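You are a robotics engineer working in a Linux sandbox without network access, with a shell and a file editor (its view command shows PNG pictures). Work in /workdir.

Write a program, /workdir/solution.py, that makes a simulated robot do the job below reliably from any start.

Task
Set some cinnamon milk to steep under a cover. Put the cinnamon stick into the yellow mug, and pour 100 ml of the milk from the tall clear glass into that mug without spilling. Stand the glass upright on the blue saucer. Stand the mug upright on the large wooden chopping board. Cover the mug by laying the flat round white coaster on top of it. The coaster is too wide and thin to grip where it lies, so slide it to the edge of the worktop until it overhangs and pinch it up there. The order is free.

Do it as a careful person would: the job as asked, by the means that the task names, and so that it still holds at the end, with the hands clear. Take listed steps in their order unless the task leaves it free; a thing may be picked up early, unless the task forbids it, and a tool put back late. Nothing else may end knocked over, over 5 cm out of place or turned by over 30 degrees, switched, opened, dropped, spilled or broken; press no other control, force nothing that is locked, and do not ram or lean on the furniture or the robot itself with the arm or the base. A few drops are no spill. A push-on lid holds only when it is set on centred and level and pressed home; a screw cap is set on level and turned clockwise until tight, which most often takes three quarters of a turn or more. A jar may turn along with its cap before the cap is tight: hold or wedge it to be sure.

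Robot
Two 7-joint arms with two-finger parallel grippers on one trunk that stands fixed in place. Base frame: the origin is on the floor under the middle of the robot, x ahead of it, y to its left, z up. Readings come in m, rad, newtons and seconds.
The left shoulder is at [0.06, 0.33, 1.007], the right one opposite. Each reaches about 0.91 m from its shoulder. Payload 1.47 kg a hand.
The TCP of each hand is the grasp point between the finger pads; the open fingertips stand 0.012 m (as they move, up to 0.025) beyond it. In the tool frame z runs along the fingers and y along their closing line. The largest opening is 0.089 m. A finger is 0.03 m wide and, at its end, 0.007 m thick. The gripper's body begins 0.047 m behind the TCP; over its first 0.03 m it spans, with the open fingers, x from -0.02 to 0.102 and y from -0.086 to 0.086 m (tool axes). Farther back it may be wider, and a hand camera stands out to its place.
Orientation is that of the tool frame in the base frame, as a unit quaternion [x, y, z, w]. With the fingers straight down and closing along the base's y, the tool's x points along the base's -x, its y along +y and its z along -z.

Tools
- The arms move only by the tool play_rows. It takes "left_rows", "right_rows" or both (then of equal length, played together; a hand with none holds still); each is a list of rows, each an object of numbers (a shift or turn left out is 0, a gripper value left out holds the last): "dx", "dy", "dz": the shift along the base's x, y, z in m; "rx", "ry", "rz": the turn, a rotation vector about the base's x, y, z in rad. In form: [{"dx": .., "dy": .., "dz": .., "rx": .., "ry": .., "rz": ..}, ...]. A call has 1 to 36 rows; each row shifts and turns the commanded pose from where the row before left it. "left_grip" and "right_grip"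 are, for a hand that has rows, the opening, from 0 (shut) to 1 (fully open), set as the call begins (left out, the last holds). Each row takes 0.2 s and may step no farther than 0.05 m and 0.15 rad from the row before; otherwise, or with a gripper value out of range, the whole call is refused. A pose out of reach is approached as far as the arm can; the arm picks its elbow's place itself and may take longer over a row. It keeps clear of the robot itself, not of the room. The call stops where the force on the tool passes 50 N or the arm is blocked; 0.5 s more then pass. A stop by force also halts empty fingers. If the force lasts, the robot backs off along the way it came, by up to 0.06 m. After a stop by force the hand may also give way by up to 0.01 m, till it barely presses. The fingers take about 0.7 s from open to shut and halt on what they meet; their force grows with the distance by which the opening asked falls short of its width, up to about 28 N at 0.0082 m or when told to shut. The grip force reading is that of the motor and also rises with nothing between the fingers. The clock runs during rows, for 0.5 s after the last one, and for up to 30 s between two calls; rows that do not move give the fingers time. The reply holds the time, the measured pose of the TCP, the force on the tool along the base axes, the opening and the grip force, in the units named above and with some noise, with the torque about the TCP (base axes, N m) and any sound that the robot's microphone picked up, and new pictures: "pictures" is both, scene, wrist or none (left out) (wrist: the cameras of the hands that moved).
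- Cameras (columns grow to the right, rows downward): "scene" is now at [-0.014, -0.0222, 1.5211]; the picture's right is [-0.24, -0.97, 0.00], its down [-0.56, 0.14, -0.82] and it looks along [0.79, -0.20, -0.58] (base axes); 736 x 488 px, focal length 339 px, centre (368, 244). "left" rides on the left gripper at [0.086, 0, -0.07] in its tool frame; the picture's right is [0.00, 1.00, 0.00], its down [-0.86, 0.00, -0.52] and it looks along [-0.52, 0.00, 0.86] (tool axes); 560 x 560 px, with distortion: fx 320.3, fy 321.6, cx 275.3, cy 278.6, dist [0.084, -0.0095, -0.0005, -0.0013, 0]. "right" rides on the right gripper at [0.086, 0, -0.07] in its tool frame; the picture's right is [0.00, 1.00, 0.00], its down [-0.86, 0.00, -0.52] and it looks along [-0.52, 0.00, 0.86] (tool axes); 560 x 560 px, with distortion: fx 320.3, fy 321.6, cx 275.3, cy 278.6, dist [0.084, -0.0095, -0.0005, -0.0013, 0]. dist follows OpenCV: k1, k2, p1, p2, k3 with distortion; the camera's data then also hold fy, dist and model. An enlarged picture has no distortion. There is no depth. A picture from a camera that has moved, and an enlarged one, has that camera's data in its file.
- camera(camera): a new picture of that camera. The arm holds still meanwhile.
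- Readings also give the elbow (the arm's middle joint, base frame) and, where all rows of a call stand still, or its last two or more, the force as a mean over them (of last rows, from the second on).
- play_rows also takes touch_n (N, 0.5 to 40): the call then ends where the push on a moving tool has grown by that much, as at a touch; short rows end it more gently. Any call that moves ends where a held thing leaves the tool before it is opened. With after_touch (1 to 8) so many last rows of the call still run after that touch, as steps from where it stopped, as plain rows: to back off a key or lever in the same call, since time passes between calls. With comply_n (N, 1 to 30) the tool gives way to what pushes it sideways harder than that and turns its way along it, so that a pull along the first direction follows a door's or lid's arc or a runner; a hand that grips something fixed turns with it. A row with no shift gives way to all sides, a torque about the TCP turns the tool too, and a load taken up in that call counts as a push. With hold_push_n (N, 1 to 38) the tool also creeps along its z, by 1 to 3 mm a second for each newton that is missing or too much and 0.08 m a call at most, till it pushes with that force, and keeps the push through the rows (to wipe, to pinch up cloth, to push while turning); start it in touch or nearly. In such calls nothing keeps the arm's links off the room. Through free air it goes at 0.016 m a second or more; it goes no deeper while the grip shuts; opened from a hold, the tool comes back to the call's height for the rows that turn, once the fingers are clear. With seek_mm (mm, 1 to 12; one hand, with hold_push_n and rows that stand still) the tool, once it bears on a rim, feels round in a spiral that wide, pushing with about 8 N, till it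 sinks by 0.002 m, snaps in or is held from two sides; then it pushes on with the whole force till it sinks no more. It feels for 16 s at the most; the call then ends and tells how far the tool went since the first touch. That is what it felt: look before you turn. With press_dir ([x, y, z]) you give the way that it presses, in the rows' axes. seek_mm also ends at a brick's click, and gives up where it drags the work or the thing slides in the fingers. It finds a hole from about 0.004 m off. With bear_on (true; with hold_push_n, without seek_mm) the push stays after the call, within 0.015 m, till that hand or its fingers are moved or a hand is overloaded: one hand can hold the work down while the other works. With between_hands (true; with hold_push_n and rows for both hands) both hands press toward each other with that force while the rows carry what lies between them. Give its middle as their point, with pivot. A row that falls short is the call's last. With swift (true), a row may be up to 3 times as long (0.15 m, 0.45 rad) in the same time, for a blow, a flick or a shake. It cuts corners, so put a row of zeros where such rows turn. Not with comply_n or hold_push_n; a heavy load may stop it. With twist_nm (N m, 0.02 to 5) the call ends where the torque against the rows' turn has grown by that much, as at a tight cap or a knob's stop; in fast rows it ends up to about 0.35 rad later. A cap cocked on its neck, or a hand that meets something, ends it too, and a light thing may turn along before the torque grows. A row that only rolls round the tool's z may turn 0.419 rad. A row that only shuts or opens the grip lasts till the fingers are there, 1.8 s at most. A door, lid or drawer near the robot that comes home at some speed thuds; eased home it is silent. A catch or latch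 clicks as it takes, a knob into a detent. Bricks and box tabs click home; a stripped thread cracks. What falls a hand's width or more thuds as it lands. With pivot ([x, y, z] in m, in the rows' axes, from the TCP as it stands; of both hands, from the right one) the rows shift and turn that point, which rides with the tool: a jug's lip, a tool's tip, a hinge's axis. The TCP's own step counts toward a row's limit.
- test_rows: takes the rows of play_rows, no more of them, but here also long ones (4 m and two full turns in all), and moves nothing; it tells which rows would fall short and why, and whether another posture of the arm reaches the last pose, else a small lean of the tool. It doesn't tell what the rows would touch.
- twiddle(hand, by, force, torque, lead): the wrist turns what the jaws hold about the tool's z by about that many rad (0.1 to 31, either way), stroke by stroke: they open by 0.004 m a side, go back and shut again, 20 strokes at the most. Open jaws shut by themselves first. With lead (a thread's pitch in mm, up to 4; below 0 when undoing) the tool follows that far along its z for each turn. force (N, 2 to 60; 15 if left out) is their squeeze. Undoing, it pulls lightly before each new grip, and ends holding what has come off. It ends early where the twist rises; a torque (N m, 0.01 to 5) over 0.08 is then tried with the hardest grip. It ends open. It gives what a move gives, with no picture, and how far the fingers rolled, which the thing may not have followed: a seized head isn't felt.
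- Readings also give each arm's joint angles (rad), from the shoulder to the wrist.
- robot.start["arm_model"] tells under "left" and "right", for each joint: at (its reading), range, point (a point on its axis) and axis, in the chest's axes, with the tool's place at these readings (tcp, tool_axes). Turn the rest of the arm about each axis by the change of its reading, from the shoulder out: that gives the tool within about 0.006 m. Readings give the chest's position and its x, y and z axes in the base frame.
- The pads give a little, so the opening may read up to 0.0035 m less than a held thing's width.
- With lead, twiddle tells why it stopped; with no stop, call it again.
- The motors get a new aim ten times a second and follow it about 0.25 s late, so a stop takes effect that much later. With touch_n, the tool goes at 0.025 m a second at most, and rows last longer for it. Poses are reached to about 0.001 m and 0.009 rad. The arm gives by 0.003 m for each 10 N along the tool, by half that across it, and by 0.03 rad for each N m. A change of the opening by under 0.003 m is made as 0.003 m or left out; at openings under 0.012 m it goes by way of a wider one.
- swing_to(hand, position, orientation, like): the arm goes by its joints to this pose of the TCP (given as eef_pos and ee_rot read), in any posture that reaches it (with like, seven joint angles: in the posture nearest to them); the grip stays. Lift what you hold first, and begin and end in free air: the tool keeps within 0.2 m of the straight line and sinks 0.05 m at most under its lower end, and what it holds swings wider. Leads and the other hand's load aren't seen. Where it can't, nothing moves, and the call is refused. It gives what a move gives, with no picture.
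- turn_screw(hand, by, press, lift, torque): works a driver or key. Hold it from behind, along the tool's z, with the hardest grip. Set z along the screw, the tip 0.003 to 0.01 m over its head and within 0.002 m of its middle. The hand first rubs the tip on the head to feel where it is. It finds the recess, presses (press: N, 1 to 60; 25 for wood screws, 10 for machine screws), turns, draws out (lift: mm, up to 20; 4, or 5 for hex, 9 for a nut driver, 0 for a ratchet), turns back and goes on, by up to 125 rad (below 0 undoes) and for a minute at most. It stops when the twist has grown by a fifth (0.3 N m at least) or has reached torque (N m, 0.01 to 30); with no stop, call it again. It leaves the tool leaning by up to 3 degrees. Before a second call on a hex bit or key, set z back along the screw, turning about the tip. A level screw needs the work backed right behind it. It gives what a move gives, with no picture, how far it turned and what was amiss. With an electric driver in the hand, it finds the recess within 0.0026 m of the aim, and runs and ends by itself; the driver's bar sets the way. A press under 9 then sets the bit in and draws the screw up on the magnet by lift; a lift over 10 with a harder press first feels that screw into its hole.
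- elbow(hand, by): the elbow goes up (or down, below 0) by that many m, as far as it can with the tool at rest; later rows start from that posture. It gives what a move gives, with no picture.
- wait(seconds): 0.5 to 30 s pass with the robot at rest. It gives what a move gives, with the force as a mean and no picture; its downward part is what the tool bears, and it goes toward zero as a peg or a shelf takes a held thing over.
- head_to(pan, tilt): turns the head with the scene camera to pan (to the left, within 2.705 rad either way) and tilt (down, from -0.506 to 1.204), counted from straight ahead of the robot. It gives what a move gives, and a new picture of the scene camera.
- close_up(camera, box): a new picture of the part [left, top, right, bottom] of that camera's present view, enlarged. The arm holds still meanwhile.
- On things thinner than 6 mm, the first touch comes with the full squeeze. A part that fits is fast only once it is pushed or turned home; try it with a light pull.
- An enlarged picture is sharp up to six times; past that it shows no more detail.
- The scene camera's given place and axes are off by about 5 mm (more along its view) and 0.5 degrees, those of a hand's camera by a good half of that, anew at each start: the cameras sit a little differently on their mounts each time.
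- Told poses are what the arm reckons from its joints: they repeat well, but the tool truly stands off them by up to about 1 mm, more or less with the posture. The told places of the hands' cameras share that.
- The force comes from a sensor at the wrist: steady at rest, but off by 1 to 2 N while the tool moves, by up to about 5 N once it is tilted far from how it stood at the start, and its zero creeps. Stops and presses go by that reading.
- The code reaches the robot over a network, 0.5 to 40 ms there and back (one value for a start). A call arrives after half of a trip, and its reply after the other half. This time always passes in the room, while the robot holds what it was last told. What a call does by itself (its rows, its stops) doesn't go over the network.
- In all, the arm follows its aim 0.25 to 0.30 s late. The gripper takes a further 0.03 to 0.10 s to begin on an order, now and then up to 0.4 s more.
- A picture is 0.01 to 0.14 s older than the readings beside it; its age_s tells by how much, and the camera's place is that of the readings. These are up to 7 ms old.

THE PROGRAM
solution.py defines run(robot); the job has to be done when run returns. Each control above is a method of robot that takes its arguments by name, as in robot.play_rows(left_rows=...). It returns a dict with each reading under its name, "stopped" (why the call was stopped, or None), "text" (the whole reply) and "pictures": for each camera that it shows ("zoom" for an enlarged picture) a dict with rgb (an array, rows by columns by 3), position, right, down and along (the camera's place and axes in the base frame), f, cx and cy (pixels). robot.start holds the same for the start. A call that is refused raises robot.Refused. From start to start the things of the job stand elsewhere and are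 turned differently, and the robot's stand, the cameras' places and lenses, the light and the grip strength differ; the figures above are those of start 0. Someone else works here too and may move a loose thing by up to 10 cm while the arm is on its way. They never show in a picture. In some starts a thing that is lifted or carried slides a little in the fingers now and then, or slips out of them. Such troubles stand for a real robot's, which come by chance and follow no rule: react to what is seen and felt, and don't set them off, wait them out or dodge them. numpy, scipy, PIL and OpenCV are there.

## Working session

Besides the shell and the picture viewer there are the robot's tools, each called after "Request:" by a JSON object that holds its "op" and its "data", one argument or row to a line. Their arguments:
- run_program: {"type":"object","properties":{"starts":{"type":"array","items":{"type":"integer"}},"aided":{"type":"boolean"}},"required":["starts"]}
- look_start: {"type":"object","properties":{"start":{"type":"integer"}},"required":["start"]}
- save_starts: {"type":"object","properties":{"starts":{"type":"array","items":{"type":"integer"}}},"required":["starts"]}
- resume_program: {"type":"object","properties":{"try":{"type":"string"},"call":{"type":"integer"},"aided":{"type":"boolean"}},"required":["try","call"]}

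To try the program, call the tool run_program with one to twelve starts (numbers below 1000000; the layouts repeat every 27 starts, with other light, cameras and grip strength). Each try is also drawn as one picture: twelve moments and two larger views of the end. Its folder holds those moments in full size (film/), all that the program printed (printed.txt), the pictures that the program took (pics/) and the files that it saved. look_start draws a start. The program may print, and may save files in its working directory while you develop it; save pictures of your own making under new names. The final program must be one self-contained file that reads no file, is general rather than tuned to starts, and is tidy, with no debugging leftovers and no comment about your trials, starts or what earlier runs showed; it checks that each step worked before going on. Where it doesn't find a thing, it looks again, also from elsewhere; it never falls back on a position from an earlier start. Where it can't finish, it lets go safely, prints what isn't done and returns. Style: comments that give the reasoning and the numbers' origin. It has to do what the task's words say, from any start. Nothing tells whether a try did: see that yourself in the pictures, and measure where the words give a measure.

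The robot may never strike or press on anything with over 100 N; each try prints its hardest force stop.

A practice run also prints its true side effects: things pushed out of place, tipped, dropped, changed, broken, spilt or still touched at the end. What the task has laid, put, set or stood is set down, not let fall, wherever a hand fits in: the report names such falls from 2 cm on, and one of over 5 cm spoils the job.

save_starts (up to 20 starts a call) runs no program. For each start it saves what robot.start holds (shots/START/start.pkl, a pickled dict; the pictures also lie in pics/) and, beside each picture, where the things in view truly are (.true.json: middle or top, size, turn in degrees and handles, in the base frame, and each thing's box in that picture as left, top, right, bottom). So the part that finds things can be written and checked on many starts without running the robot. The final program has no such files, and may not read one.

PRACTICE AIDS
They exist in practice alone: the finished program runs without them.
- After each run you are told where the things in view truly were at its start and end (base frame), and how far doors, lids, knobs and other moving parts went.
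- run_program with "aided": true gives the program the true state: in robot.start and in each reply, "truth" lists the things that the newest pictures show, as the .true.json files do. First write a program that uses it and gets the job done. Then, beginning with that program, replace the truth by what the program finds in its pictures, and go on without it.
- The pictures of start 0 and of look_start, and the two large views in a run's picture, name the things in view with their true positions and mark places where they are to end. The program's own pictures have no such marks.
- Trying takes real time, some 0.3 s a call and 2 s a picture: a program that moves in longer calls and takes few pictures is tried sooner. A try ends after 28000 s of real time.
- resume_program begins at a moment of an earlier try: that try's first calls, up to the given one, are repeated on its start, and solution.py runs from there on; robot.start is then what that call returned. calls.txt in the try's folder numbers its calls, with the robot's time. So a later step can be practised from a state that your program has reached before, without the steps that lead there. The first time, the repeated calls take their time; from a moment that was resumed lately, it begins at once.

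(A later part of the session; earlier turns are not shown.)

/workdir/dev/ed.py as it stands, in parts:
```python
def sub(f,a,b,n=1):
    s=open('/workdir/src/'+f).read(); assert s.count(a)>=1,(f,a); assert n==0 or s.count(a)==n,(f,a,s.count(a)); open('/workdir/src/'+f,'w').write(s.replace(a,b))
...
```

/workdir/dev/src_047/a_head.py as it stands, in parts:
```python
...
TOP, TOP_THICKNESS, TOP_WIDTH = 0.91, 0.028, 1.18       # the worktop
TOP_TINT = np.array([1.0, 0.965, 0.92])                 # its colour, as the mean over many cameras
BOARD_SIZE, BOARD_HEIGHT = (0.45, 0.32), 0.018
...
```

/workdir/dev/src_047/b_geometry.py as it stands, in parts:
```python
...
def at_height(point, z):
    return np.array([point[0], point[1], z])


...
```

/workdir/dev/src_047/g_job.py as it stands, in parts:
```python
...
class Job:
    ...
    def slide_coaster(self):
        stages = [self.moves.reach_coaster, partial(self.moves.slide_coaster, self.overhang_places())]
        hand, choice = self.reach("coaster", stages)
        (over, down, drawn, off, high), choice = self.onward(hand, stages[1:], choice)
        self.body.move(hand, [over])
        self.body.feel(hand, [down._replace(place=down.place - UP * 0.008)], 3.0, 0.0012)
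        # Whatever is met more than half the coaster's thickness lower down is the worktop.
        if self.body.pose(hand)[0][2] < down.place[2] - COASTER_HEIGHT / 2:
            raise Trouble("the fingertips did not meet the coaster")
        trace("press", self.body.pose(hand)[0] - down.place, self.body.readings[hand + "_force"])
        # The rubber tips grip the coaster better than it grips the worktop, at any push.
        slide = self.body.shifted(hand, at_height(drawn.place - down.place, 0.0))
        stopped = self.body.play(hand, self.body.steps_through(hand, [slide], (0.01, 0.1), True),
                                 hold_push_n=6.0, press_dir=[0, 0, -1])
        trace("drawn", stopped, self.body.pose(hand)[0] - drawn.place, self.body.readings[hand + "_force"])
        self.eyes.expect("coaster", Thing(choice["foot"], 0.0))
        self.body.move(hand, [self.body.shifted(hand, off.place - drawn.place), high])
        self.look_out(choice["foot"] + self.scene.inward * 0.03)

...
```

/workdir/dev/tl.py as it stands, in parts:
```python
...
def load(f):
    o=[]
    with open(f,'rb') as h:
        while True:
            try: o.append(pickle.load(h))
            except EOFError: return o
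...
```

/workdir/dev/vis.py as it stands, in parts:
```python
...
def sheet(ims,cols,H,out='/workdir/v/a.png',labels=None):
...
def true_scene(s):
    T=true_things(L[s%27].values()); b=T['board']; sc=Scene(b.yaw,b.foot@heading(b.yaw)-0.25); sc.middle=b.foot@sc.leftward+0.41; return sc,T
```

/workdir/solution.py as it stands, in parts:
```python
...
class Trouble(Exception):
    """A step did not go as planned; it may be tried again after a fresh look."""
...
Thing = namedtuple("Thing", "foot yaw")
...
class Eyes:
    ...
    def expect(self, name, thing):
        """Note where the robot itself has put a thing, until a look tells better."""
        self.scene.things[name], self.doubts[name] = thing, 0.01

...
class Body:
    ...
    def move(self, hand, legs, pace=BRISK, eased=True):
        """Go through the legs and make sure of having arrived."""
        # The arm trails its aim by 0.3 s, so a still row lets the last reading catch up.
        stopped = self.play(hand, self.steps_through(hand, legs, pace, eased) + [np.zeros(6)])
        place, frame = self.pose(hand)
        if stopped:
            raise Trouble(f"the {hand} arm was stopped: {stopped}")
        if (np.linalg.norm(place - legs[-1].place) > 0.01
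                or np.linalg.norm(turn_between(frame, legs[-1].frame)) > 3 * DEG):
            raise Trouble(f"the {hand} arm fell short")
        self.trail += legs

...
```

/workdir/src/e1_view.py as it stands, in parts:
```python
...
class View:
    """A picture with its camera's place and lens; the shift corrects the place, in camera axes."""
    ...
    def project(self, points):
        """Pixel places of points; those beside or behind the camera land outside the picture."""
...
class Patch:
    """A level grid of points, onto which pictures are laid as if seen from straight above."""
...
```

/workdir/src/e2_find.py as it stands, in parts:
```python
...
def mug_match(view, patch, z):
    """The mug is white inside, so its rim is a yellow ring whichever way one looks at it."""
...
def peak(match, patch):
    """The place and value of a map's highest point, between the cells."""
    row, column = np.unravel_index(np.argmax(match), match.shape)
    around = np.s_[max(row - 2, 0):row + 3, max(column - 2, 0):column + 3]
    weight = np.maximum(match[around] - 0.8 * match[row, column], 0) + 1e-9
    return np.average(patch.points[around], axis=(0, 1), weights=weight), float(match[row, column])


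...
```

```bash
cd /workdir; sed -n 1,60p src/b_geometry.py; cat src/c_plan.py; cat build.py
```

```text
# ---------------------------------------------------------------------------------------------
# Geometry and kinematics
# ---------------------------------------------------------------------------------------------

def heading(angle):
    return np.array([np.cos(angle), np.sin(angle), 0.0])


def bearing(vector):
    return float(np.arctan2(vector[1], vector[0]))


def flat(vectors):
    """Length of the level part of a vector, or of many."""
    return np.hypot(vectors[..., 0], vectors[..., 1])


def at_height(point, z):
    return np.array([point[0], point[1], z])


def turn(vector):
    """Rotation matrices of rotation vectors."""
    return Rotation.from_rotvec(vector).as_matrix()


def turn_between(start, end):
    """Rotation vectors, about the base's axes, that carry one orientation into another."""
    return Rotation.from_matrix(end @ np.swapaxes(start, -1, -2)).as_rotvec()


def tool_frame(azimuth, pitch, roll=0.0):
    """Fingers pointing along an azimuth, pitched down; with no roll the camera is on top."""
    z = heading(azimuth) * np.cos(pitch) - UP * np.sin(pitch)
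    y = heading(azimuth - np.pi / 2)
    return turn(z * roll) @ np.column_stack([np.cross(y, z), y, z])


def circle(radius, z, count):
    angles = np.linspace(0, 2 * np.pi, count, endpoint=False)
    return np.column_stack([radius * np.cos(angles), radius * np.sin(angles), np.full(count, z)])


class Arm:
    """Kinematics of one arm from the robot's own model, for many postures at once."""

    def __init__(self, start, hand):
        model = start["arm_model"][hand]
        chest, chest_axes = np.array(start["chest position"]), np.array(start["chest axes"])
        axes = np.array(model["axis"]) @ chest_axes
        self.axes = axes / np.linalg.norm(axes, axis=1, keepdims=True)
        self.points = np.array(model["point"]) @ chest_axes + chest
        self.tcp = np.array(model["tcp"]) @ chest_axes + chest
        self.frame = (np.array(model["tool_axes"]) @ chest_axes).T
        self.readings = np.array(model["at"])
        self.low, self.high = np.array(model["range"]).T
        self.shoulder = self.points[1]
        self.sense = np.sign(self.axes[0, 2])       # the left arm's first joint turns clockwise
        self.skews = [np.cross(np.eye(3), axis) for axis in self.axes]

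# ---------------------------------------------------------------------------------------------
# Clearance and the search for moves
# ---------------------------------------------------------------------------------------------

# One straight move of the tool. "load" holds the spheres of a carried thing in the tool frame;
# "touch" lists the (part, obstacle) pairs that are meant to meet, with part "all" for the hand.
Leg = namedtuple("Leg", "place frame width load touch", defaults=(None, ()))

# A way to do one stage of a step: its legs, how much it is disliked, and what it has settled.
Option = namedtuple("Option", "legs cost choice")

# A planned run of stages: "first" and "last" are postures, "choice" is all that has been settled,
# and "stages" holds, for each stage, its legs and what had been settled with it.
Plan = namedtuple("Plan", "hand first last stages cost choice")

Prism = namedtuple("Prism", "x y yaw half_x half_y radius low high")


def post(place, radius, low, high):
    return Prism(place[0], place[1], 0.0, 0.0, 0.0, radius, low, high)


def spheres(points, radius):
    points = np.reshape(points, (-1, 3))
    return np.column_stack([points, np.broadcast_to(radius, len(points))])


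def fingertip(width):
    """How far the fingertips stand beyond the TCP; the linkage swings them out as it shuts."""
    return float(np.interp(width, (0.0, 0.025, 0.061, OPEN), (0.025, 0.024, 0.020, 0.012)))


def finger_spheres(width):
    tip, half = fingertip(width), width / 2
    return np.array([[x, side * (half + out), tip - back, radius]
                     for x in (-0.010, 0.010) for side in (-1, 1)
                     for out, back, radius in ((0.003, 0.004, 0.005), (0.006, 0.022, 0.007))])


def palm_spheres(width):
    """Knuckles, body, the boss under it, camera and wrist housing, from pictures and touches."""
    widths = (0.008, 0.025, 0.061, OPEN)
    out = np.interp(width, widths, (0.056, 0.064, 0.078, 0.086)) - 0.014
    back = np.interp(width, widths, (-0.043, -0.047, -0.058, -0.070))
    paired = [(0, width / 2 + 0.012, fingertip(width) - 0.045, 0.014), (0, out, back, 0.016),
              (0, 0.045, -0.09, 0.016), (0.004, 0.026, -0.071, 0.026), (0, 0.018, -0.115, 0.036),
              (-0.041, 0.004, -0.097, 0.016)]
    return np.array([(x, side * y, z, r) for x, y, z, r in paired for side in (-1, 1)]
                    + [(0.095, 0, -0.083, 0.022), (0.065, 0, -0.105, 0.014), (0, 0, -0.16, 0.040),
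                       (0, 0, -0.21, 0.045), (0, 0, -0.27, 0.047)])


def arm_spheres(arm, points, axes):
    """Upper arm, elbow, the plate that joins its outer end to the forearm, forearm and wrist."""
    elbow, wrist, side = points[:, 3], points[:, 5], -arm.sense * axes[:, 3]
    forearm = axes[:, 4] * np.sign((axes[:, 4] * (wrist - elbow)).sum(1, keepdims=True))
    stub = wrist - 0.25 * forearm
    balls = (((points[:, 1] + 2 * points[:, 2]) / 3, 0.08), (elbow - 0.015 * side, 0.07),
             (elbow + 0.06 * side, 0.065), ((elbow + stub) / 2 + 0.08 * side, 0.055),
             (stub + 0.065 * side, 0.055), (stub, 0.06), (wrist - 0.17 * forearm, 0.055),
             (wrist - 0.09 * forearm, 0.065), (wrist + 0.04 * axes[:, 5], 0.05),
             (wrist - 0.04 * axes[:, 5], 0.05))
    return np.stack([centre for centre, _ in balls], 1), np.array([radius for _, radius in balls])


def gaps(prisms, centres, radii):
    """Distance from spheres (n, m) to upright prisms with round corners (k): shape (n, m, k)."""
    x, y, yaw, half_x, half_y, radius, low, high = np.array(prisms, np.float32).T
    centres = centres.astype(np.float32)[..., None]
    dx, dy, z = centres[..., 0, :] - x, centres[..., 1, :] - y, centres[..., 2, :]
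    a = np.abs(dx * np.cos(yaw) + dy * np.sin(yaw)) - half_x
    b = np.abs(dy * np.cos(yaw) - dx * np.sin(yaw)) - half_y
    side = np.maximum(np.sqrt(np.maximum(a, 0) ** 2 + np.maximum(b, 0) ** 2) - radius, 0)
    over = np.maximum(np.maximum(low - z, z - high), 0)
    return np.sqrt(side * side + over * over) - np.asarray(radii, np.float32)[..., None]


class Planner:
    """Beam search over the stages of a step, for one arm among given obstacles."""

    # Least clearance. Fingers and loads pass close by design; the arm's model is the roughest.
    MARGINS = {"fingers": 0.003, "load": 0.003, "palm": 0.003, "arm": 0.010}
    ROOMY = 0.03            # more clearance than this earns nothing: twice the head camera's error
    LIMIT_MARGIN = 0.07     # rad that every joint stays inside its range

    def __init__(self, hand, arm, obstacles, leeway=0.0):
        self.hand, self.arm, self.leeway = hand, arm, leeway      # leeway is taken off the margins
        self.names, self.prisms = list(obstacles), list(obstacles.values())

    def clearance(self, joints, width, loads=None, touch=()):
        """The clearance to spare in each posture."""
        place, frame, points, axes = self.arm.forward(joints)
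        parts = {"fingers": finger_spheres(width), "palm": palm_spheres(width)}
        if loads is not None:
            parts["load"] = loads
        centres = {part: place[:, None] + balls[..., :3] @ np.swapaxes(frame, 1, 2)
                   for part, balls in parts.items()}
        radii = {part: balls[..., 3] for part, balls in parts.items()}
        centres["arm"], radii["arm"] = arm_spheres(self.arm, points, axes)
        spare = np.ones(len(joints))
        for part, balls in centres.items():
            skipped = {name for who, name in touch if who == part or (who == "all" and part != "arm")}
            if part == "arm":
                skipped.add(self.hand + " base")
            # Only obstacles near the cloud of all these spheres need the exact test.
            low, high = balls.min((0, 1)), balls.max((0, 1))
            near = gaps(self.prisms, (low + high)[None, None] / 2,
                        np.linalg.norm(high - low) / 2 + radii[part].max())[0, 0] < 2 * self.ROOMY
            prisms = [p for p, name, close in zip(self.prisms, self.names, near)
                      if close and name not in skipped]
            if prisms:
                least = gaps(prisms, balls, radii[part]).min((1, 2))
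                spare = np.minimum(spare, least - self.MARGINS[part] + self.leeway)
        # The hand against its own upper arm, and the wrist against the column it stands on.
        own = np.linalg.norm(centres["palm"] - centres["arm"][:, :1], axis=2) - radii["palm"] - 0.08
        column = gaps([self.prisms[self.names.index(self.hand + " base")]], centres["arm"][:, 6:],
                      radii["arm"][6:])
        return np.minimum(spare, np.minimum(own.min(1), column.min((1, 2))))

    def swings_clear(self, starts, ends):
        """Which straight ways in joint space keep 0.015 of clearance, or gain it out of a tighter end."""
        # A step of 0.06 rad moves the hand by 0.05 at most, which is less than any thing's width.
        postures = np.linspace(starts, ends, int(np.abs(ends - starts).max() / 0.06) + 2)
        spare = self.clearance(postures.reshape(-1, 7), OPEN).reshape(len(postures), -1)
        gained = [spare[end] + 0.05 * np.abs(postures - postures[end]).max(2) for end in (0, -1)]
        return np.all(spare > np.minimum(0.015, np.minimum(*gained)) - 0.001, axis=0)

    def swing_way(self, start, end):
        """Postures through which the arm swings clear: straight, else by the shortest detour, or None."""
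        if self.swings_clear(start[None], end[None])[0]:
            return [end]
        # In a detour each joint is at its own share of the way, and up to 0.5 rad astray.
        shares, strays = np.random.default_rng(0).uniform(0, 1, (2, 400, 7))
        vias = start + shares * (end - start) + strays - 0.5
        vias = np.clip(vias, self.arm.low + 0.2, self.arm.high - 0.2)
        vias = vias[self.clearance(vias, OPEN) > 2 * self.ROOMY]
        vias = vias[np.argsort(np.linalg.norm(vias - start, axis=1) + np.linalg.norm(vias - end, axis=1))]
        for first in range(0, len(vias), 20):
            some = vias[first:first + 20]
            clear = self.swings_clear(start, some) & self.swings_clear(some, end)
            if clear.any():
                return [some[clear][0], end]
        return None

    def follow(self, joints, options):
        """Run each option's legs from its posture. Returns end postures and costs (inf: no way)."""
        joints, cost = joints.copy(), np.zeros(len(joints))
        for number, model in enumerate(options[0].legs):
            alive = np.flatnonzero(np.isfinite(cost))
            if not len(alive):
                break
            legs = [options[i].legs[number] for i in alive]
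            loads = None if model.load is None else np.array([leg.load for leg in legs])
            place, frame, _, _ = self.arm.forward(joints[alive])
            shift = np.array([leg.place for leg in legs]) - place
            spin = turn_between(frame, np.array([leg.frame for leg in legs]))
            # Steps of 3 cm or 0.17 rad are too short to jump over any of the things.
            size = np.maximum(np.linalg.norm(shift, axis=1) / 0.03, np.linalg.norm(spin, axis=1) / 0.17)
            counts = np.maximum(1, np.ceil(size))
            worst = np.zeros(len(alive))
            for step in range(1, int(counts.max()) + 1):
                on = np.flatnonzero((step <= counts) & np.isfinite(worst))
                if not len(on):
                    break
                share, before = (step / counts[on])[:, None], joints[alive[on]]
                after, miss, agility = self.arm.approach(
                    before, place[on] + share * shift[on], turn(share * spin[on]) @ frame[on], 3)
                joints[alive[on]] = after
                spare = self.clearance(after, model.width, None if loads is None else loads[on],
                                       model.touch)
                limit = np.minimum(after - self.arm.low, self.arm.high - after).min(1)
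                travel = np.abs(after - before).max(1)
                # Agility is about 0.1 in the open and 0 with the arm stretched or axes in line.
                unease = (np.maximum(0, 1 - spare / self.ROOMY) ** 2 + np.maximum(0, 1 - limit / 0.4) ** 2
                          + 2 * np.maximum(0, 1 - agility / 0.04) ** 2)
                unease[(miss > 1e-3) | (spare < 0) | (limit < self.LIMIT_MARGIN) | (travel > 0.5)
                       | (agility < 0.008)] = np.inf
                worst[on] = np.maximum(worst[on], unease)
                cost[alive[on]] += 0.03 * travel
            cost[alive] += worst * min(1.0, 3 / len(options[0].legs))
        return joints, cost

    def extend(self, plans, stage, breadth):
        """Try every option of the next stage on every plan, and keep the best."""
        offers = {id(plan.choice): plan.choice for plan in plans}
        offers = {key: stage(self.hand, choice) for key, choice in offers.items()}
        pairs = [(plan, option) for plan in plans for option in offers[id(plan.choice)]]
        if not pairs:
            return []
        lasts, costs = self.follow(np.array([plan.last for plan, _ in pairs]), [o for _, o in pairs])
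        costs += [plan.cost + option.cost for plan, option in pairs]
        return self.best([(plan, option, last, cost) for (plan, option), last, cost
                          in zip(pairs, lasts, costs) if np.isfinite(cost)], breadth)

    @staticmethod
    def best(results, breadth):
        """The cheapest, with at most four postures for an option, so that the beam stays varied."""
        kept, choices, counts = [], {}, {}
        for plan, option, last, cost in sorted(results, key=lambda result: result[3]):
            key = id(option)
            counts[key] = counts.get(key, 0) + 1
            if counts[key] <= 4 and len(kept) < breadth:
                choice = choices.setdefault(key, {**plan.choice, **option.choice})
                kept.append(Plan(plan.hand, plan.first, last, plan.stages + [(option.legs, choice)],
                                 cost, choice))
        return kept

    def search(self, stages, joints, choice, free, breadth):
        """Plans for all stages, best first.

        They begin in the present posture or, if free, in any posture at the first leg's pose.
        """
        if free:
            options = stages[0](self.hand, choice)
            if not options:
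                return []
            index, firsts = self.arm.postures(np.array([o.legs[0].place for o in options]),
                                              np.array([o.legs[0].frame for o in options]))
            if not len(index):
                return []
            lasts, costs = self.follow(firsts, [options[i] for i in index])
            costs += 0.05 * np.abs(firsts - joints).max(1) + [options[i].cost for i in index]
            plans = self.best([(Plan(self.hand, first, first, [], 0.0, choice), options[i], last, cost)
                               for i, first, last, cost in zip(index, firsts, lasts, costs)
                               if np.isfinite(cost)], breadth)
        else:
            plans = self.extend([Plan(self.hand, joints, joints, [], 0.0, choice)], stages[0], breadth)
        for stage in stages[1:]:
            plans = self.extend(plans, stage, breadth)
        return plans


import sys,re
mode=sys.argv[1]
R=lambda f:open('/workdir/'+f).read()
parts=[R('src/'+f) for f in('a_head.py','b_geometry.py','c_plan.py','d_moves.py')]
if mode=='aided': parts+=[R('dev/aided_eyes.py')]
else: parts+=[R('src/'+f) for f in('e1_view.py','e2_find.py','e3_fit.py','e4_eyes.py')]
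parts+=[R('src/f_body.py'),R('src/g_job.py')]
s=parts[0].rstrip("\n")+"\n\n\n"+'\n\n\n'.join(p.strip('\n') for p in parts[1:])+'\n'
if mode=='final':
    s=''.join(l for l in s.splitlines(True) if not re.match(r'\s*trace\(',l))
else:
    s+='''

np.set_printoptions(precision=4,suppress=True,linewidth=170)
def trace(*a):
    t=" ".join(map(str,[round(float(x),4) if isinstance(x,float) else x for x in a]))
    open("trace.txt","a").write(t+"\\n")
'''
    if mode=='dev': s+=R('dev/logger.py')
    for f in sys.argv[2:]: s+=R(f)
open('/workdir/solution.py','w').write(s)
compile(s,'solution','exec'); print(len(s.splitlines()),'lines')
```

```bash
cd /workdir/dev; cat > e106.py <<'E'
from ed import *
sub('a_head.py',"# its colour, as the mean over many cameras","# its colour: a slightly warm white")
E
PYTHONPATH=. python e106.py; cd ..; python build.py final; grep -n 'trace\|open(\|pickle\|truth\|import' solution.py; python -m pyflakes solution.py 2>&1 | head; awk 'length>108' solution.py | head; grep -n -i -E '#.*\b(start [0-9]|trial|tried|run [0-9]|earlier|practice|aided)\b' solution.py; python - <<'E'
import ast,re
s=open('/workdir/solution.py').read(); t=ast.parse(s)
# unused locals and globals
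for f in ast.walk(t):
    if isinstance(f,ast.FunctionDef):
        st={n.id for n in ast.walk(f) if isinstance(n,ast.Name) and isinstance(n.ctx,ast.Store)}; ld={n.id for n in ast.walk(f) if isinstance(n,ast.Name) and isinstance(n.ctx,ast.Load)}
        u=st-ld-{'_'}
        if u: print('unused',f.name,u)
        if len(re.findall(r'\b'+f.name+r'\b',s))==1 and f.name not in('run',): print('unused def',f.name)
for n in t.body:
    if isinstance(n,ast.Assign):
        for m in ast.walk(n.targets[0]):
            if isinstance(m,ast.Name) and len(re.findall(r'\b'+m.id+r'\b',s))==1: print('unused global',m.id)
E
```

```text
2430 lines
10:from collections import namedtuple
11:from functools import partial
13:import cv2
14:import numpy as np
15:from scipy.optimize import least_squares
16:from scipy.spatial.transform import Rotation
python3.13: No module named pyflakes
unused slide_coaster {'stopped'}
```

```bash
cd /workdir; cat runs/0[34]*/trace.txt | grep '^drawn' | awk '{print $2}' | sort | uniq -c; cat runs/0[34]*/trace.txt | grep '^drawn' | grep -v 'drawn None' | head; grep -n 'def stand' -A14 solution.py | head -5; grep -n "touched" solution.py
```

```text
    170 None
2095:    def stand(self, hand, name, spot, choice):
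2096-        """Lower the held vessel onto a spot and leave it there."""
2097-        axes = turn(UP * choice["azimuth"])
2098-        over, under = (carrying(choice["grip"], spot + UP * rise, axes, 0) for rise in (0.012, -0.012))
2099-        self.body.feel(hand, [over], 2.8)
2219:        touched = self.body.feel(hand, [inside], 2.5)
2220:        if touched and self.body.pose(hand)[0][2] > inside.place[2] + 0.025:
2298:        touched = self.body.feel(hand, [laid._replace(place=laid.place - UP * 0.004)], 2.0, 0.0012)
2299:        if not touched:
```

```bash
cd /workdir/dev; cat > e107.py <<'E'
from ed import *
sub('g_job.py','''        self.eyes.expect("coaster", Thing(choice["foot"], 0.0))
''','''        if stopped:
            raise Trouble(f"the coaster could not be drawn to the edge: {stopped}")
        self.eyes.expect("coaster", Thing(choice["foot"], 0.0))
''')
E
PYTHONPATH=. python e107.py; cd ..; python build.py final; cp -r src dev/src_049; cp solution.py dev/solution_049_final.py; md5sum solution.py
```

```text
2432 lines
a153c044580ed873fe9a0216c1a05426  solution.py
```

Request:
{"op": "run_program", "data": {
  "starts": [1012,1013,1014,1015,1016,1017,1018,1019,1020,1021,1022,1023]
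}}

```text
start 1012: the program ran to its end; ended at 467 s after 209 calls; force stops 0; side effects: none; picture: runs/049_start1012/film.png
truly, at the start (base frame, m): cinnamon stick middle [0.681, 0.236, 0.915], turned -73.0 degrees; yellow mug middle [0.779, 0.2, 0.956], turned 0.0 degrees; tall glass middle [0.715, 0.612, 0.98], turned -10.0 degrees; saucer middle [0.536, 0.549, 0.919], turned -63.0 degrees; large chopping board top [0.715, -0.085, 0.928], turned 0.0 degrees; coaster middle [0.56, 0.182, 0.913], turned -74.0 degrees
truly, at the end (base frame, m): yellow mug middle [0.634, -0.038, 0.974], turned -18.0 degrees; tall glass middle [0.539, 0.551, 0.986], turned -110.0 degrees; saucer middle [0.536, 0.549, 0.919], turned -63.0 degrees; coaster middle [0.614, -0.031, 1.024], turned -82.0 degrees
truly, parts that move: island top drawer slides from 0 (shut) to 430 (open) mm: 0 at the start, 0 to 0 on the way, 0 at the end; island cupboard door turns from 0 (shut) to 105 (open) degrees: 0 at the start, 0 to 0 on the way, 0 at the end
Done: 105 ml of milk steep under the coaster.

start 1013: the program ran to its end; ended at 380 s after 179 calls; force stops 0; side effects: none; picture: runs/049_start1013/film.png
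truly, at the start (base frame, m): cinnamon stick middle [0.551, 0.562, 0.915], turned -6.0 degrees; yellow mug middle [0.779, 0.25, 0.956], turned 0.0 degrees; tall glass middle [0.709, 0.491, 0.98], turned -23.0 degrees; saucer middle [0.601, 0.683, 0.919], turned 17.0 degrees; large chopping board top [0.715, -0.035, 0.928], turned 0.0 degrees; coaster middle [0.62, 0.255, 0.913], turned 164.0 degrees
truly, at the end (base frame, m): yellow mug middle [0.633, 0.007, 0.974], turned -33.0 degrees; tall glass middle [0.601, 0.685, 0.986], turned -23.0 degrees; saucer middle [0.601, 0.683, 0.919], turned 17.0 degrees; coaster middle [0.615, 0.017, 1.024], turned 146.0 degrees
truly, parts that move: island top drawer slides from 0 (shut) to 430 (open) mm: 0 at the start, 0 to 0 on the way, 0 at the end; island cupboard door turns from 0 (shut) to 105 (open) degrees: 0 at the start, 0 to 0 on the way, 0 at the end
Done: 95 ml of milk steep under the coaster.

start 1014: the program ran to its end; ended at 363 s after 178 calls; force stops 0; side effects: none; picture: runs/049_start1014/film.png
truly, at the start (base frame, m): cinnamon stick middle [0.737, 0.481, 0.915], turned -139.0 degrees; yellow mug middle [0.724, 0.273, 0.956], turned 73.0 degrees; tall glass middle [0.66, 0.592, 0.98], turned -92.0 degrees; saucer middle [0.576, 0.442, 0.919], turned 69.0 degrees; large chopping board top [0.715, -0.035, 0.928], turned 0.0 degrees; coaster middle [0.53, 0.237, 0.913], turned -79.0 degrees
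truly, at the end (base frame, m): yellow mug middle [0.632, 0.028, 0.974], turned 39.0 degrees; tall glass middle [0.576, 0.441, 0.986], turned -154.0 degrees; saucer middle [0.576, 0.442, 0.919], turned 69.0 degrees; coaster middle [0.618, 0.016, 1.024], turned -97.0 degrees
truly, parts that move: island top drawer slides from 0 (shut) to 430 (open) mm: 0 at the start, 0 to 0 on the way, 0 at the end; island cupboard door turns from 0 (shut) to 105 (open) degrees: 0 at the start, 0 to 0 on the way, 0 at the end
Done: 98 ml of milk steep under the coaster.

start 1015: the program ran to its end; ended at 363 s after 178 calls; force stops 0; side effects: none; picture: runs/049_start1015/film.png
truly, at the start (base frame, m): cinnamon stick middle [0.736, 0.354, 0.915], turned 6.0 degrees; yellow mug middle [0.779, 0.25, 0.956], turned 0.0 degrees; tall glass middle [0.596, 0.473, 0.98], turned 102.0 degrees; saucer middle [0.676, 0.643, 0.919], turned -163.0 degrees; large chopping board top [0.715, -0.035, 0.928], turned 0.0 degrees; coaster middle [0.539, 0.23, 0.913], turned 15.0 degrees
truly, at the end (base frame, m): yellow mug middle [0.626, 0.002, 0.974], turned -48.0 degrees; tall glass middle [0.678, 0.645, 0.986], turned 107.0 degrees; saucer middle [0.676, 0.643, 0.919], turned -163.0 degrees; coaster middle [0.609, 0.019, 1.024], turned -19.0 degrees
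truly, parts that move: island cupboard door turns from 0 (shut) to 105 (open) degrees: 0 at the start, 0 to 0 on the way, 0 at the end
Done: 98 ml of milk steep under the coaster.

start 1016: the program ran to its end; ended at 705 s after 331 calls; force stops 0; side effects: none; picture: runs/049_start1016/film.png
truly, at the start (base frame, m): cinnamon stick middle [0.55, 0.416, 0.915], turned 147.0 degrees; yellow mug middle [0.763, 0.338, 0.956], turned 45.0 degrees; tall glass middle [0.521, 0.665, 0.98], turned 120.0 degrees; saucer middle [0.39, 0.377, 0.919], turned -46.0 degrees; large chopping board top [0.919, 0.092, 0.928], turned 45.0 degrees; coaster middle [0.596, 0.21, 0.913], turned -73.0 degrees
truly, at the end (base frame, m): yellow mug middle [0.838, 0.058, 0.974], turned 1.0 degrees; tall glass middle [0.388, 0.379, 0.986], turned 48.0 degrees; saucer middle [0.39, 0.377, 0.919], turned -46.0 degrees; large chopping board top [0.919, 0.092, 0.928], turned 45.0 degrees; coaster middle [0.817, 0.061, 1.024], turned -106.0 degrees
truly, parts that move: island top drawer slides from 0 (shut) to 430 (open) mm: 0 at the start, 0 to 0 on the way, 0 at the end; island cupboard door turns from 0 (shut) to 105 (open) degrees: 0 at the start, 0 to 0 on the way, 0 at the end
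Trouble: the glass has slid in the fingers.
Done: 104 ml of milk steep under the coaster.

start 1017: the program ran to its end; ended at 333 s after 160 calls; force stops 0; side effects: none; picture: runs/049_start1017/film.png
truly, at the start (base frame, m): cinnamon stick middle [0.724, -0.02, 0.915], turned -152.0 degrees; yellow mug middle [0.73, -0.331, 0.956], turned -81.0 degrees; tall glass middle [0.713, -0.16, 0.98], turned 20.0 degrees; saucer middle [0.56, -0.009, 0.919], turned 117.0 degrees; coaster middle [0.582, -0.274, 0.913], turned 6.0 degrees
truly, at the end (base frame, m): yellow mug middle [0.647, -0.578, 0.974], turned -113.0 degrees; tall glass middle [0.561, -0.009, 0.986], turned -25.0 degrees; saucer middle [0.56, -0.009, 0.919], turned 117.0 degrees; large chopping board top [0.715, -0.585, 0.928], turned 0.0 degrees; coaster middle [0.655, -0.557, 1.024], turned -15.0 degrees
truly, parts that move: island top drawer slides from 0 (shut) to 430 (open) mm: 0 at the start, 0 to 0 on the way, 0 at the end
Done: 98 ml of milk steep under the coaster.

start 1018: the program ran to its end; ended at 619 s after 285 calls; force stops 0; side effects: none; picture: runs/049_start1018/film.png
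truly, at the start (base frame, m): cinnamon stick middle [0.677, 0.446, 0.915], turned -91.0 degrees; yellow mug middle [0.726, 0.274, 0.956], turned -103.0 degrees; tall glass middle [0.617, 0.465, 0.98], turned -113.0 degrees; saucer middle [0.614, 0.627, 0.919], turned -109.0 degrees; large chopping board top [0.715, -0.035, 0.928], turned 0.0 degrees; coaster middle [0.553, 0.232, 0.913], turned -152.0 degrees
truly, at the end (base frame, m): yellow mug middle [0.597, 0.019, 0.974], turned 179.0 degrees; tall glass middle [0.618, 0.628, 0.986], turned -144.0 degrees; saucer middle [0.614, 0.627, 0.919], turned -109.0 degrees; coaster middle [0.614, 0.021, 1.024], turned 146.0 degrees
truly, parts that move: island top drawer slides from 0 (shut) to 430 (open) mm: 0 at the start, 0 to 0 on the way, 0 at the end; island cupboard door turns from 0 (shut) to 105 (open) degrees: 0 at the start, 0 to 0 on the way, 0 at the end
Done: 96 ml of milk steep under the coaster.

start 1019: the program ran to its end; ended at 776 s after 366 calls; force stops 0; side effects: none; picture: runs/049_start1019/film.png
truly, at the start (base frame, m): cinnamon stick middle [0.56, 0.326, 0.915], turned -172.0 degrees; yellow mug middle [0.779, 0.2, 0.956], turned 0.0 degrees; tall glass middle [0.696, 0.549, 0.98], turned -180.0 degrees; saucer middle [0.555, 0.484, 0.919], turned -51.0 degrees; large chopping board top [0.715, -0.085, 0.928], turned 0.0 degrees; coaster middle [0.613, 0.187, 0.913], turned -144.0 degrees
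truly, at the end (base frame, m): yellow mug middle [0.631, -0.031, 0.974], turned 8.0 degrees; tall glass middle [0.556, 0.483, 0.986], turned 30.0 degrees; saucer middle [0.555, 0.484, 0.919], turned -51.0 degrees; coaster middle [0.609, -0.033, 1.024], turned -156.0 degrees
truly, parts that move: island top drawer slides from 0 (shut) to 430 (open) mm: 0 at the start, 0 to 0 on the way, 0 at the end; island cupboard door turns from 0 (shut) to 105 (open) degrees: 0 at the start, 0 to 0 on the way, 0 at the end
Trouble: the right arm has no clear way on from where it is.
Trouble: the mug has slid in the fingers.
Done: 105 ml of milk steep under the coaster.

start 1020: the program ran to its end; ended at 490 s after 220 calls; force stops 0; side effects: none; picture: runs/049_start1020/film.png
truly, at the start (base frame, m): cinnamon stick middle [0.535, -0.081, 0.915], turned -32.0 degrees; yellow mug middle [0.779, -0.3, 0.956], turned 0.0 degrees; tall glass middle [0.631, -0.097, 0.98], turned -19.0 degrees; saucer middle [0.701, 0.116, 0.919], turned 94.0 degrees; large chopping board top [0.715, -0.585, 0.928], turned 0.0 degrees; coaster middle [0.601, -0.281, 0.913], turned -120.0 degrees
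truly, at the end (base frame, m): yellow mug middle [0.673, -0.585, 0.974], turned -2.0 degrees; tall glass middle [0.701, 0.113, 0.986], turned -15.0 degrees; saucer middle [0.701, 0.116, 0.919], turned 94.0 degrees; large chopping board top [0.715, -0.585, 0.928], turned 0.0 degrees; coaster middle [0.653, -0.582, 1.024], turned -168.0 degrees
truly, parts that move: island top drawer slides from 0 (shut) to 430 (open) mm: 0 at the start, 0 to 0 on the way, 0 at the end
Done: 103 ml of milk steep under the coaster.

start 1021: the program ran to its end; ended at 388 s after 190 calls; force stops 0; side effects: none; picture: runs/049_start1021/film.png
truly, at the start (base frame, m): cinnamon stick middle [0.507, 0.486, 0.915], turned -163.0 degrees; yellow mug middle [0.779, 0.25, 0.956], turned 0.0 degrees; tall glass middle [0.661, 0.624, 0.98], turned -150.0 degrees; saucer middle [0.675, 0.48, 0.919], turned -156.0 degrees; large chopping board top [0.715, -0.035, 0.928], turned 0.0 degrees; coaster middle [0.566, 0.226, 0.913], turned -71.0 degrees
truly, at the end (base frame, m): yellow mug middle [0.63, 0.008, 0.974], turned -33.0 degrees; tall glass middle [0.676, 0.482, 0.986], turned 160.0 degrees; saucer middle [0.675, 0.48, 0.919], turned -155.0 degrees; coaster middle [0.612, 0.021, 1.024], turned -90.0 degrees
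truly, parts that move: island top drawer slides from 0 (shut) to 430 (open) mm: 0 at the start, 0 to 0 on the way, 0 at the end; island cupboard door turns from 0 (shut) to 105 (open) degrees: 0 at the start, 0 to 0 on the way, 0 at the end
Done: 98 ml of milk steep under the coaster.

start 1022: the program ran to its end; ended at 373 s after 176 calls; force stops 0; side effects: none; picture: runs/049_start1022/film.png
truly, at the start (base frame, m): cinnamon stick middle [0.662, -0.195, 0.915], turned 4.0 degrees; yellow mug middle [0.779, -0.3, 0.956], turned 0.0 degrees; tall glass middle [0.565, 0.0, 0.98], turned 101.0 degrees; saucer middle [0.631, 0.138, 0.919], turned -149.0 degrees; large chopping board top [0.715, -0.585, 0.928], turned 0.0 degrees; coaster middle [0.526, -0.297, 0.913], turned -174.0 degrees
truly, at the end (base frame, m): yellow mug middle [0.666, -0.592, 0.974], turned -36.0 degrees; tall glass middle [0.626, 0.14, 0.986], turned 112.0 degrees; saucer middle [0.631, 0.138, 0.919], turned -149.0 degrees; large chopping board top [0.715, -0.585, 0.928], turned 0.0 degrees; coaster middle [0.653, -0.578, 1.024], turned 137.0 degrees
Done: 104 ml of milk steep under the coaster.

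start 1023: the program ran to its end; ended at 448 s after 207 calls; force stops 0; side effects: none; picture: runs/049_start1023/film.png
truly, at the start (base frame, m): cinnamon stick middle [0.566, 0.253, 0.915], turned 2.0 degrees; yellow mug middle [0.711, 0.154, 0.956], turned 88.0 degrees; tall glass middle [0.733, 0.456, 0.98], turned 118.0 degrees; saucer middle [0.557, 0.421, 0.919], turned -131.0 degrees; large chopping board top [0.715, -0.135, 0.928], turned 0.0 degrees; coaster middle [0.557, 0.139, 0.913], turned -10.0 degrees; large chopping board middle [0.715, -0.135, 0.919], turned 0.0 degrees
truly, at the end (base frame, m): yellow mug middle [0.628, -0.071, 0.974], turned 51.0 degrees; tall glass middle [0.559, 0.418, 0.986], turned 84.0 degrees; saucer middle [0.557, 0.421, 0.919], turned -131.0 degrees; large chopping board top [0.715, -0.135, 0.928], turned 0.0 degrees; coaster middle [0.613, -0.082, 1.024], turned -26.0 degrees
truly, parts that move: island top drawer slides from 0 (shut) to 430 (open) mm: 0 at the start, 0 to 0 on the way, 0 at the end; island cupboard door turns from 0 (shut) to 105 (open) degrees: 0 at the start, 0 to 0 on the way, 0 at the end
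Done: 99 ml of milk steep under the coaster.
```

```bash
cd /workdir; ls runs/049_start1012 runs/049_start1012/film; python - <<'E'
import cv2,numpy as np,glob
ims=[]
for d in sorted(glob.glob('/workdir/runs/049_start*')):
    im=cv2.imread(d+'/film.png'); ims.append((d,im))
print(ims[0][1].shape)
E
```

```text
runs/049_start1012:
calls.txt
film
film.png
pics
printed.txt
solution.py

runs/049_start1012/film:
00_0s.png
01_15s.png
02_39s.png
03_72s.png
04_97s.png
05_130s.png
06_183s.png
07_245s.png
08_309s.png
09_389s.png
10_441s.png
11_467s.png
(1000, 1280, 3)
```

View /workdir/runs/049_start1019/film.png

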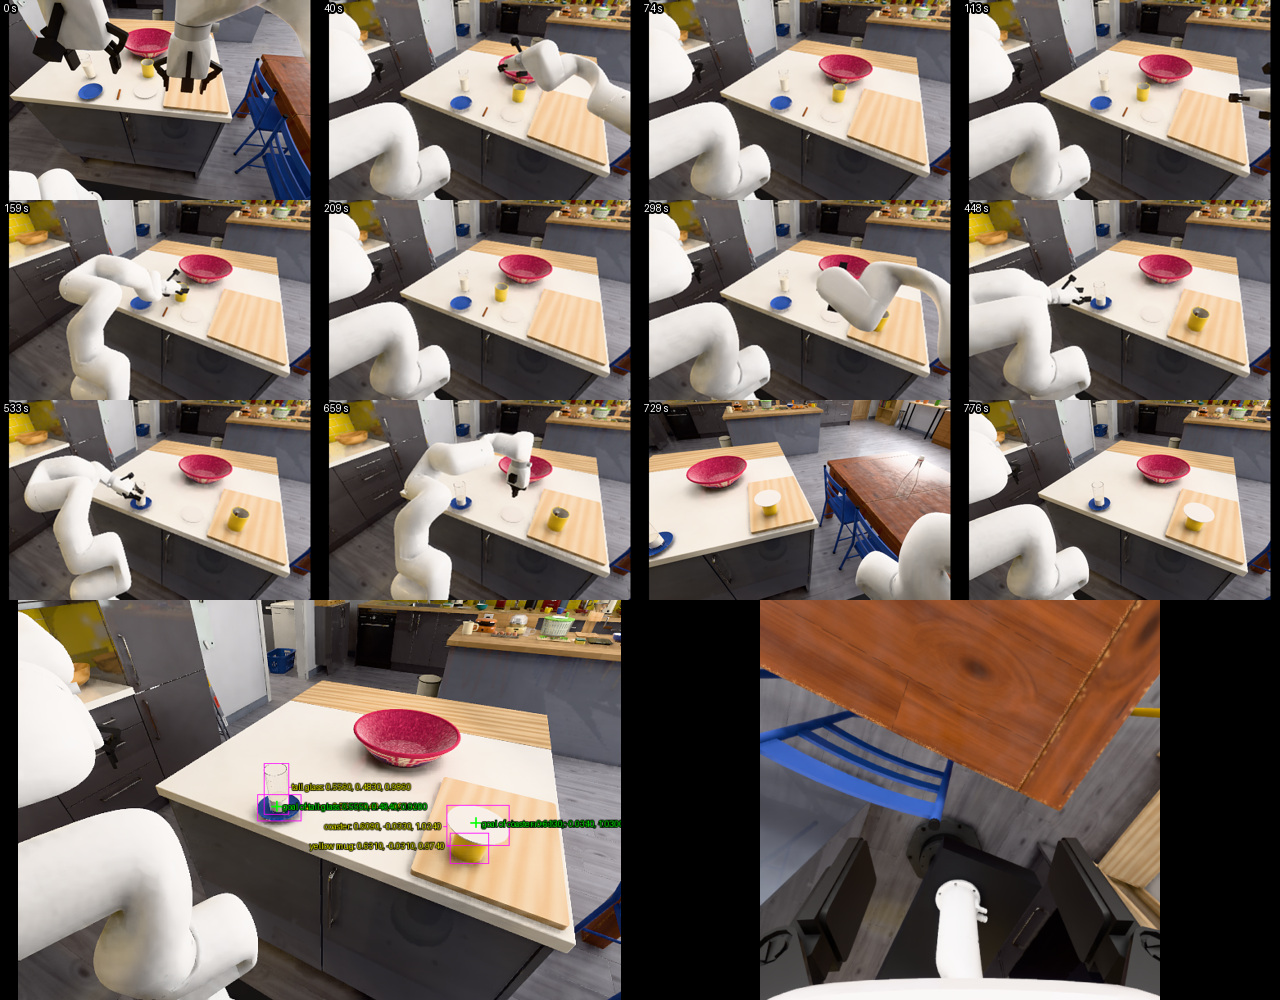

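```bash
cd /workdir/dev; cat t80.py; ls ../runs/049_start1012/pics | tail -30 | tr '\n' ' '; cat ../runs/049_start1012/pics/$(ls ../runs/049_start1012/pics | grep json | tail -1)
```

```text
import sys,cv2,numpy as np,glob,os
# usage: t80.py cols run:idx ...  (idx = index into sorted hand pictures list, or name)
ims=[]
for a in sys.argv[2:]:
    r,n=a.split(':'); r=r.replace('_','_start')
    f=glob.glob(f'/workdir/runs/{r}/pics/{n}*.png')[0]
    im=cv2.imread(f); im=cv2.resize(im,(400,int(400*im.shape[0]/im.shape[1])))
    c=np.zeros((400,400,3),np.uint8); c[:min(400,im.shape[0])]=im[:400]
    cv2.putText(c,r[9:]+' '+os.path.basename(f),(5,18),0,0.55,(0,0,255),2); ims.append(c)
k=int(sys.argv[1]); 
while len(ims)%k: ims.append(np.zeros((400,400,3),np.uint8))
cv2.imwrite('/workdir/v/a.png',np.vstack([np.hstack(ims[i:i+k]) for i in range(0,len(ims),k)]))
202_left.json 202_left.png 208_right.json 208_right.png 210_right.json 210_right.png 218_right.json 218_right.png 227_scene.json 227_scene.png 228_zoom.json 228_zoom.png 229_scene.json 229_scene.png 230_zoom.json 230_zoom.png 231_scene.json 231_scene.png 232_zoom.json 232_zoom.png 233_scene.json 233_scene.png 234_zoom.json 234_zoom.png 235_scene.json 235_scene.png 238_left.json 238_left.png 241_left.json 241_left.png {"position": [0.3578, 0.566, 1.2904], "right": [-0.0956, -0.9954, 0.0001], "down": [-0.9091, 0.0873, -0.4073], "along": [0.4055, -0.0389, -0.9133], "f": 320.3, "cx": 275.3, "cy": 278.6, "fy": 321.6, "dist": [0.084, -0.0095, -0.0005, -0.0013, 0], "model": "radial", "age_s": 0.079}
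```

```bash
cd /workdir/dev; export OMP_NUM_THREADS=1; cat > t108.py <<'E'
# for unaided runs: the last steep look into the mug, and the last frame of the film
exec(open('vis.py').read()); import json
ims=[];labs=[]
for d in sorted(glob.glob('/workdir/runs/'+sys.argv[1]+'_start*')):
    st=int(d.split('start')[1]); sc,T=true_scene(st); B=T['board']; got=None
    for f in sorted(glob.glob(d+'/pics/*_left.png')+glob.glob(d+'/pics/*_right.png'),key=lambda f:-int(os.path.basename(f).split('_')[0])):
        p=json.load(open(f[:-3]+'json')); p['rgb']=cv2.imread(f)[...,::-1]; v=View(p)
        patch=Patch(B.foot,B.yaw,(0.24,0.2),0.0015); place,s=peak(mug_match(v,patch,TOP+BOARD_HEIGHT),patch)
        c=at_height(place,TOP+0.11); way=c-v.position
        if s>0.55 and -way[2]/np.linalg.norm(way)>0.6:
            u=v.project(c[None])[0]; r=int(0.07*320/np.linalg.norm(way)); im=np.pad(p['rgb'],((200,200),(200,200),(0,0)))
            got=im[int(u[1])+200-r:int(u[1])+200+r,int(u[0])+200-r:int(u[0])+200+r]; break
    ims.append(got if got is not None else np.zeros((10,10,3))); labs.append('%d %s'%(st,os.path.basename(f)))
    last=cv2.imread(d+'/film.png')[690:950,150:620,::-1]; ims.append(cv2.resize(last,(330,190))); labs.append('')
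sheet(ims,6,190,labels=labs)
E
python t108.py 049
```

```text
(no output)
```

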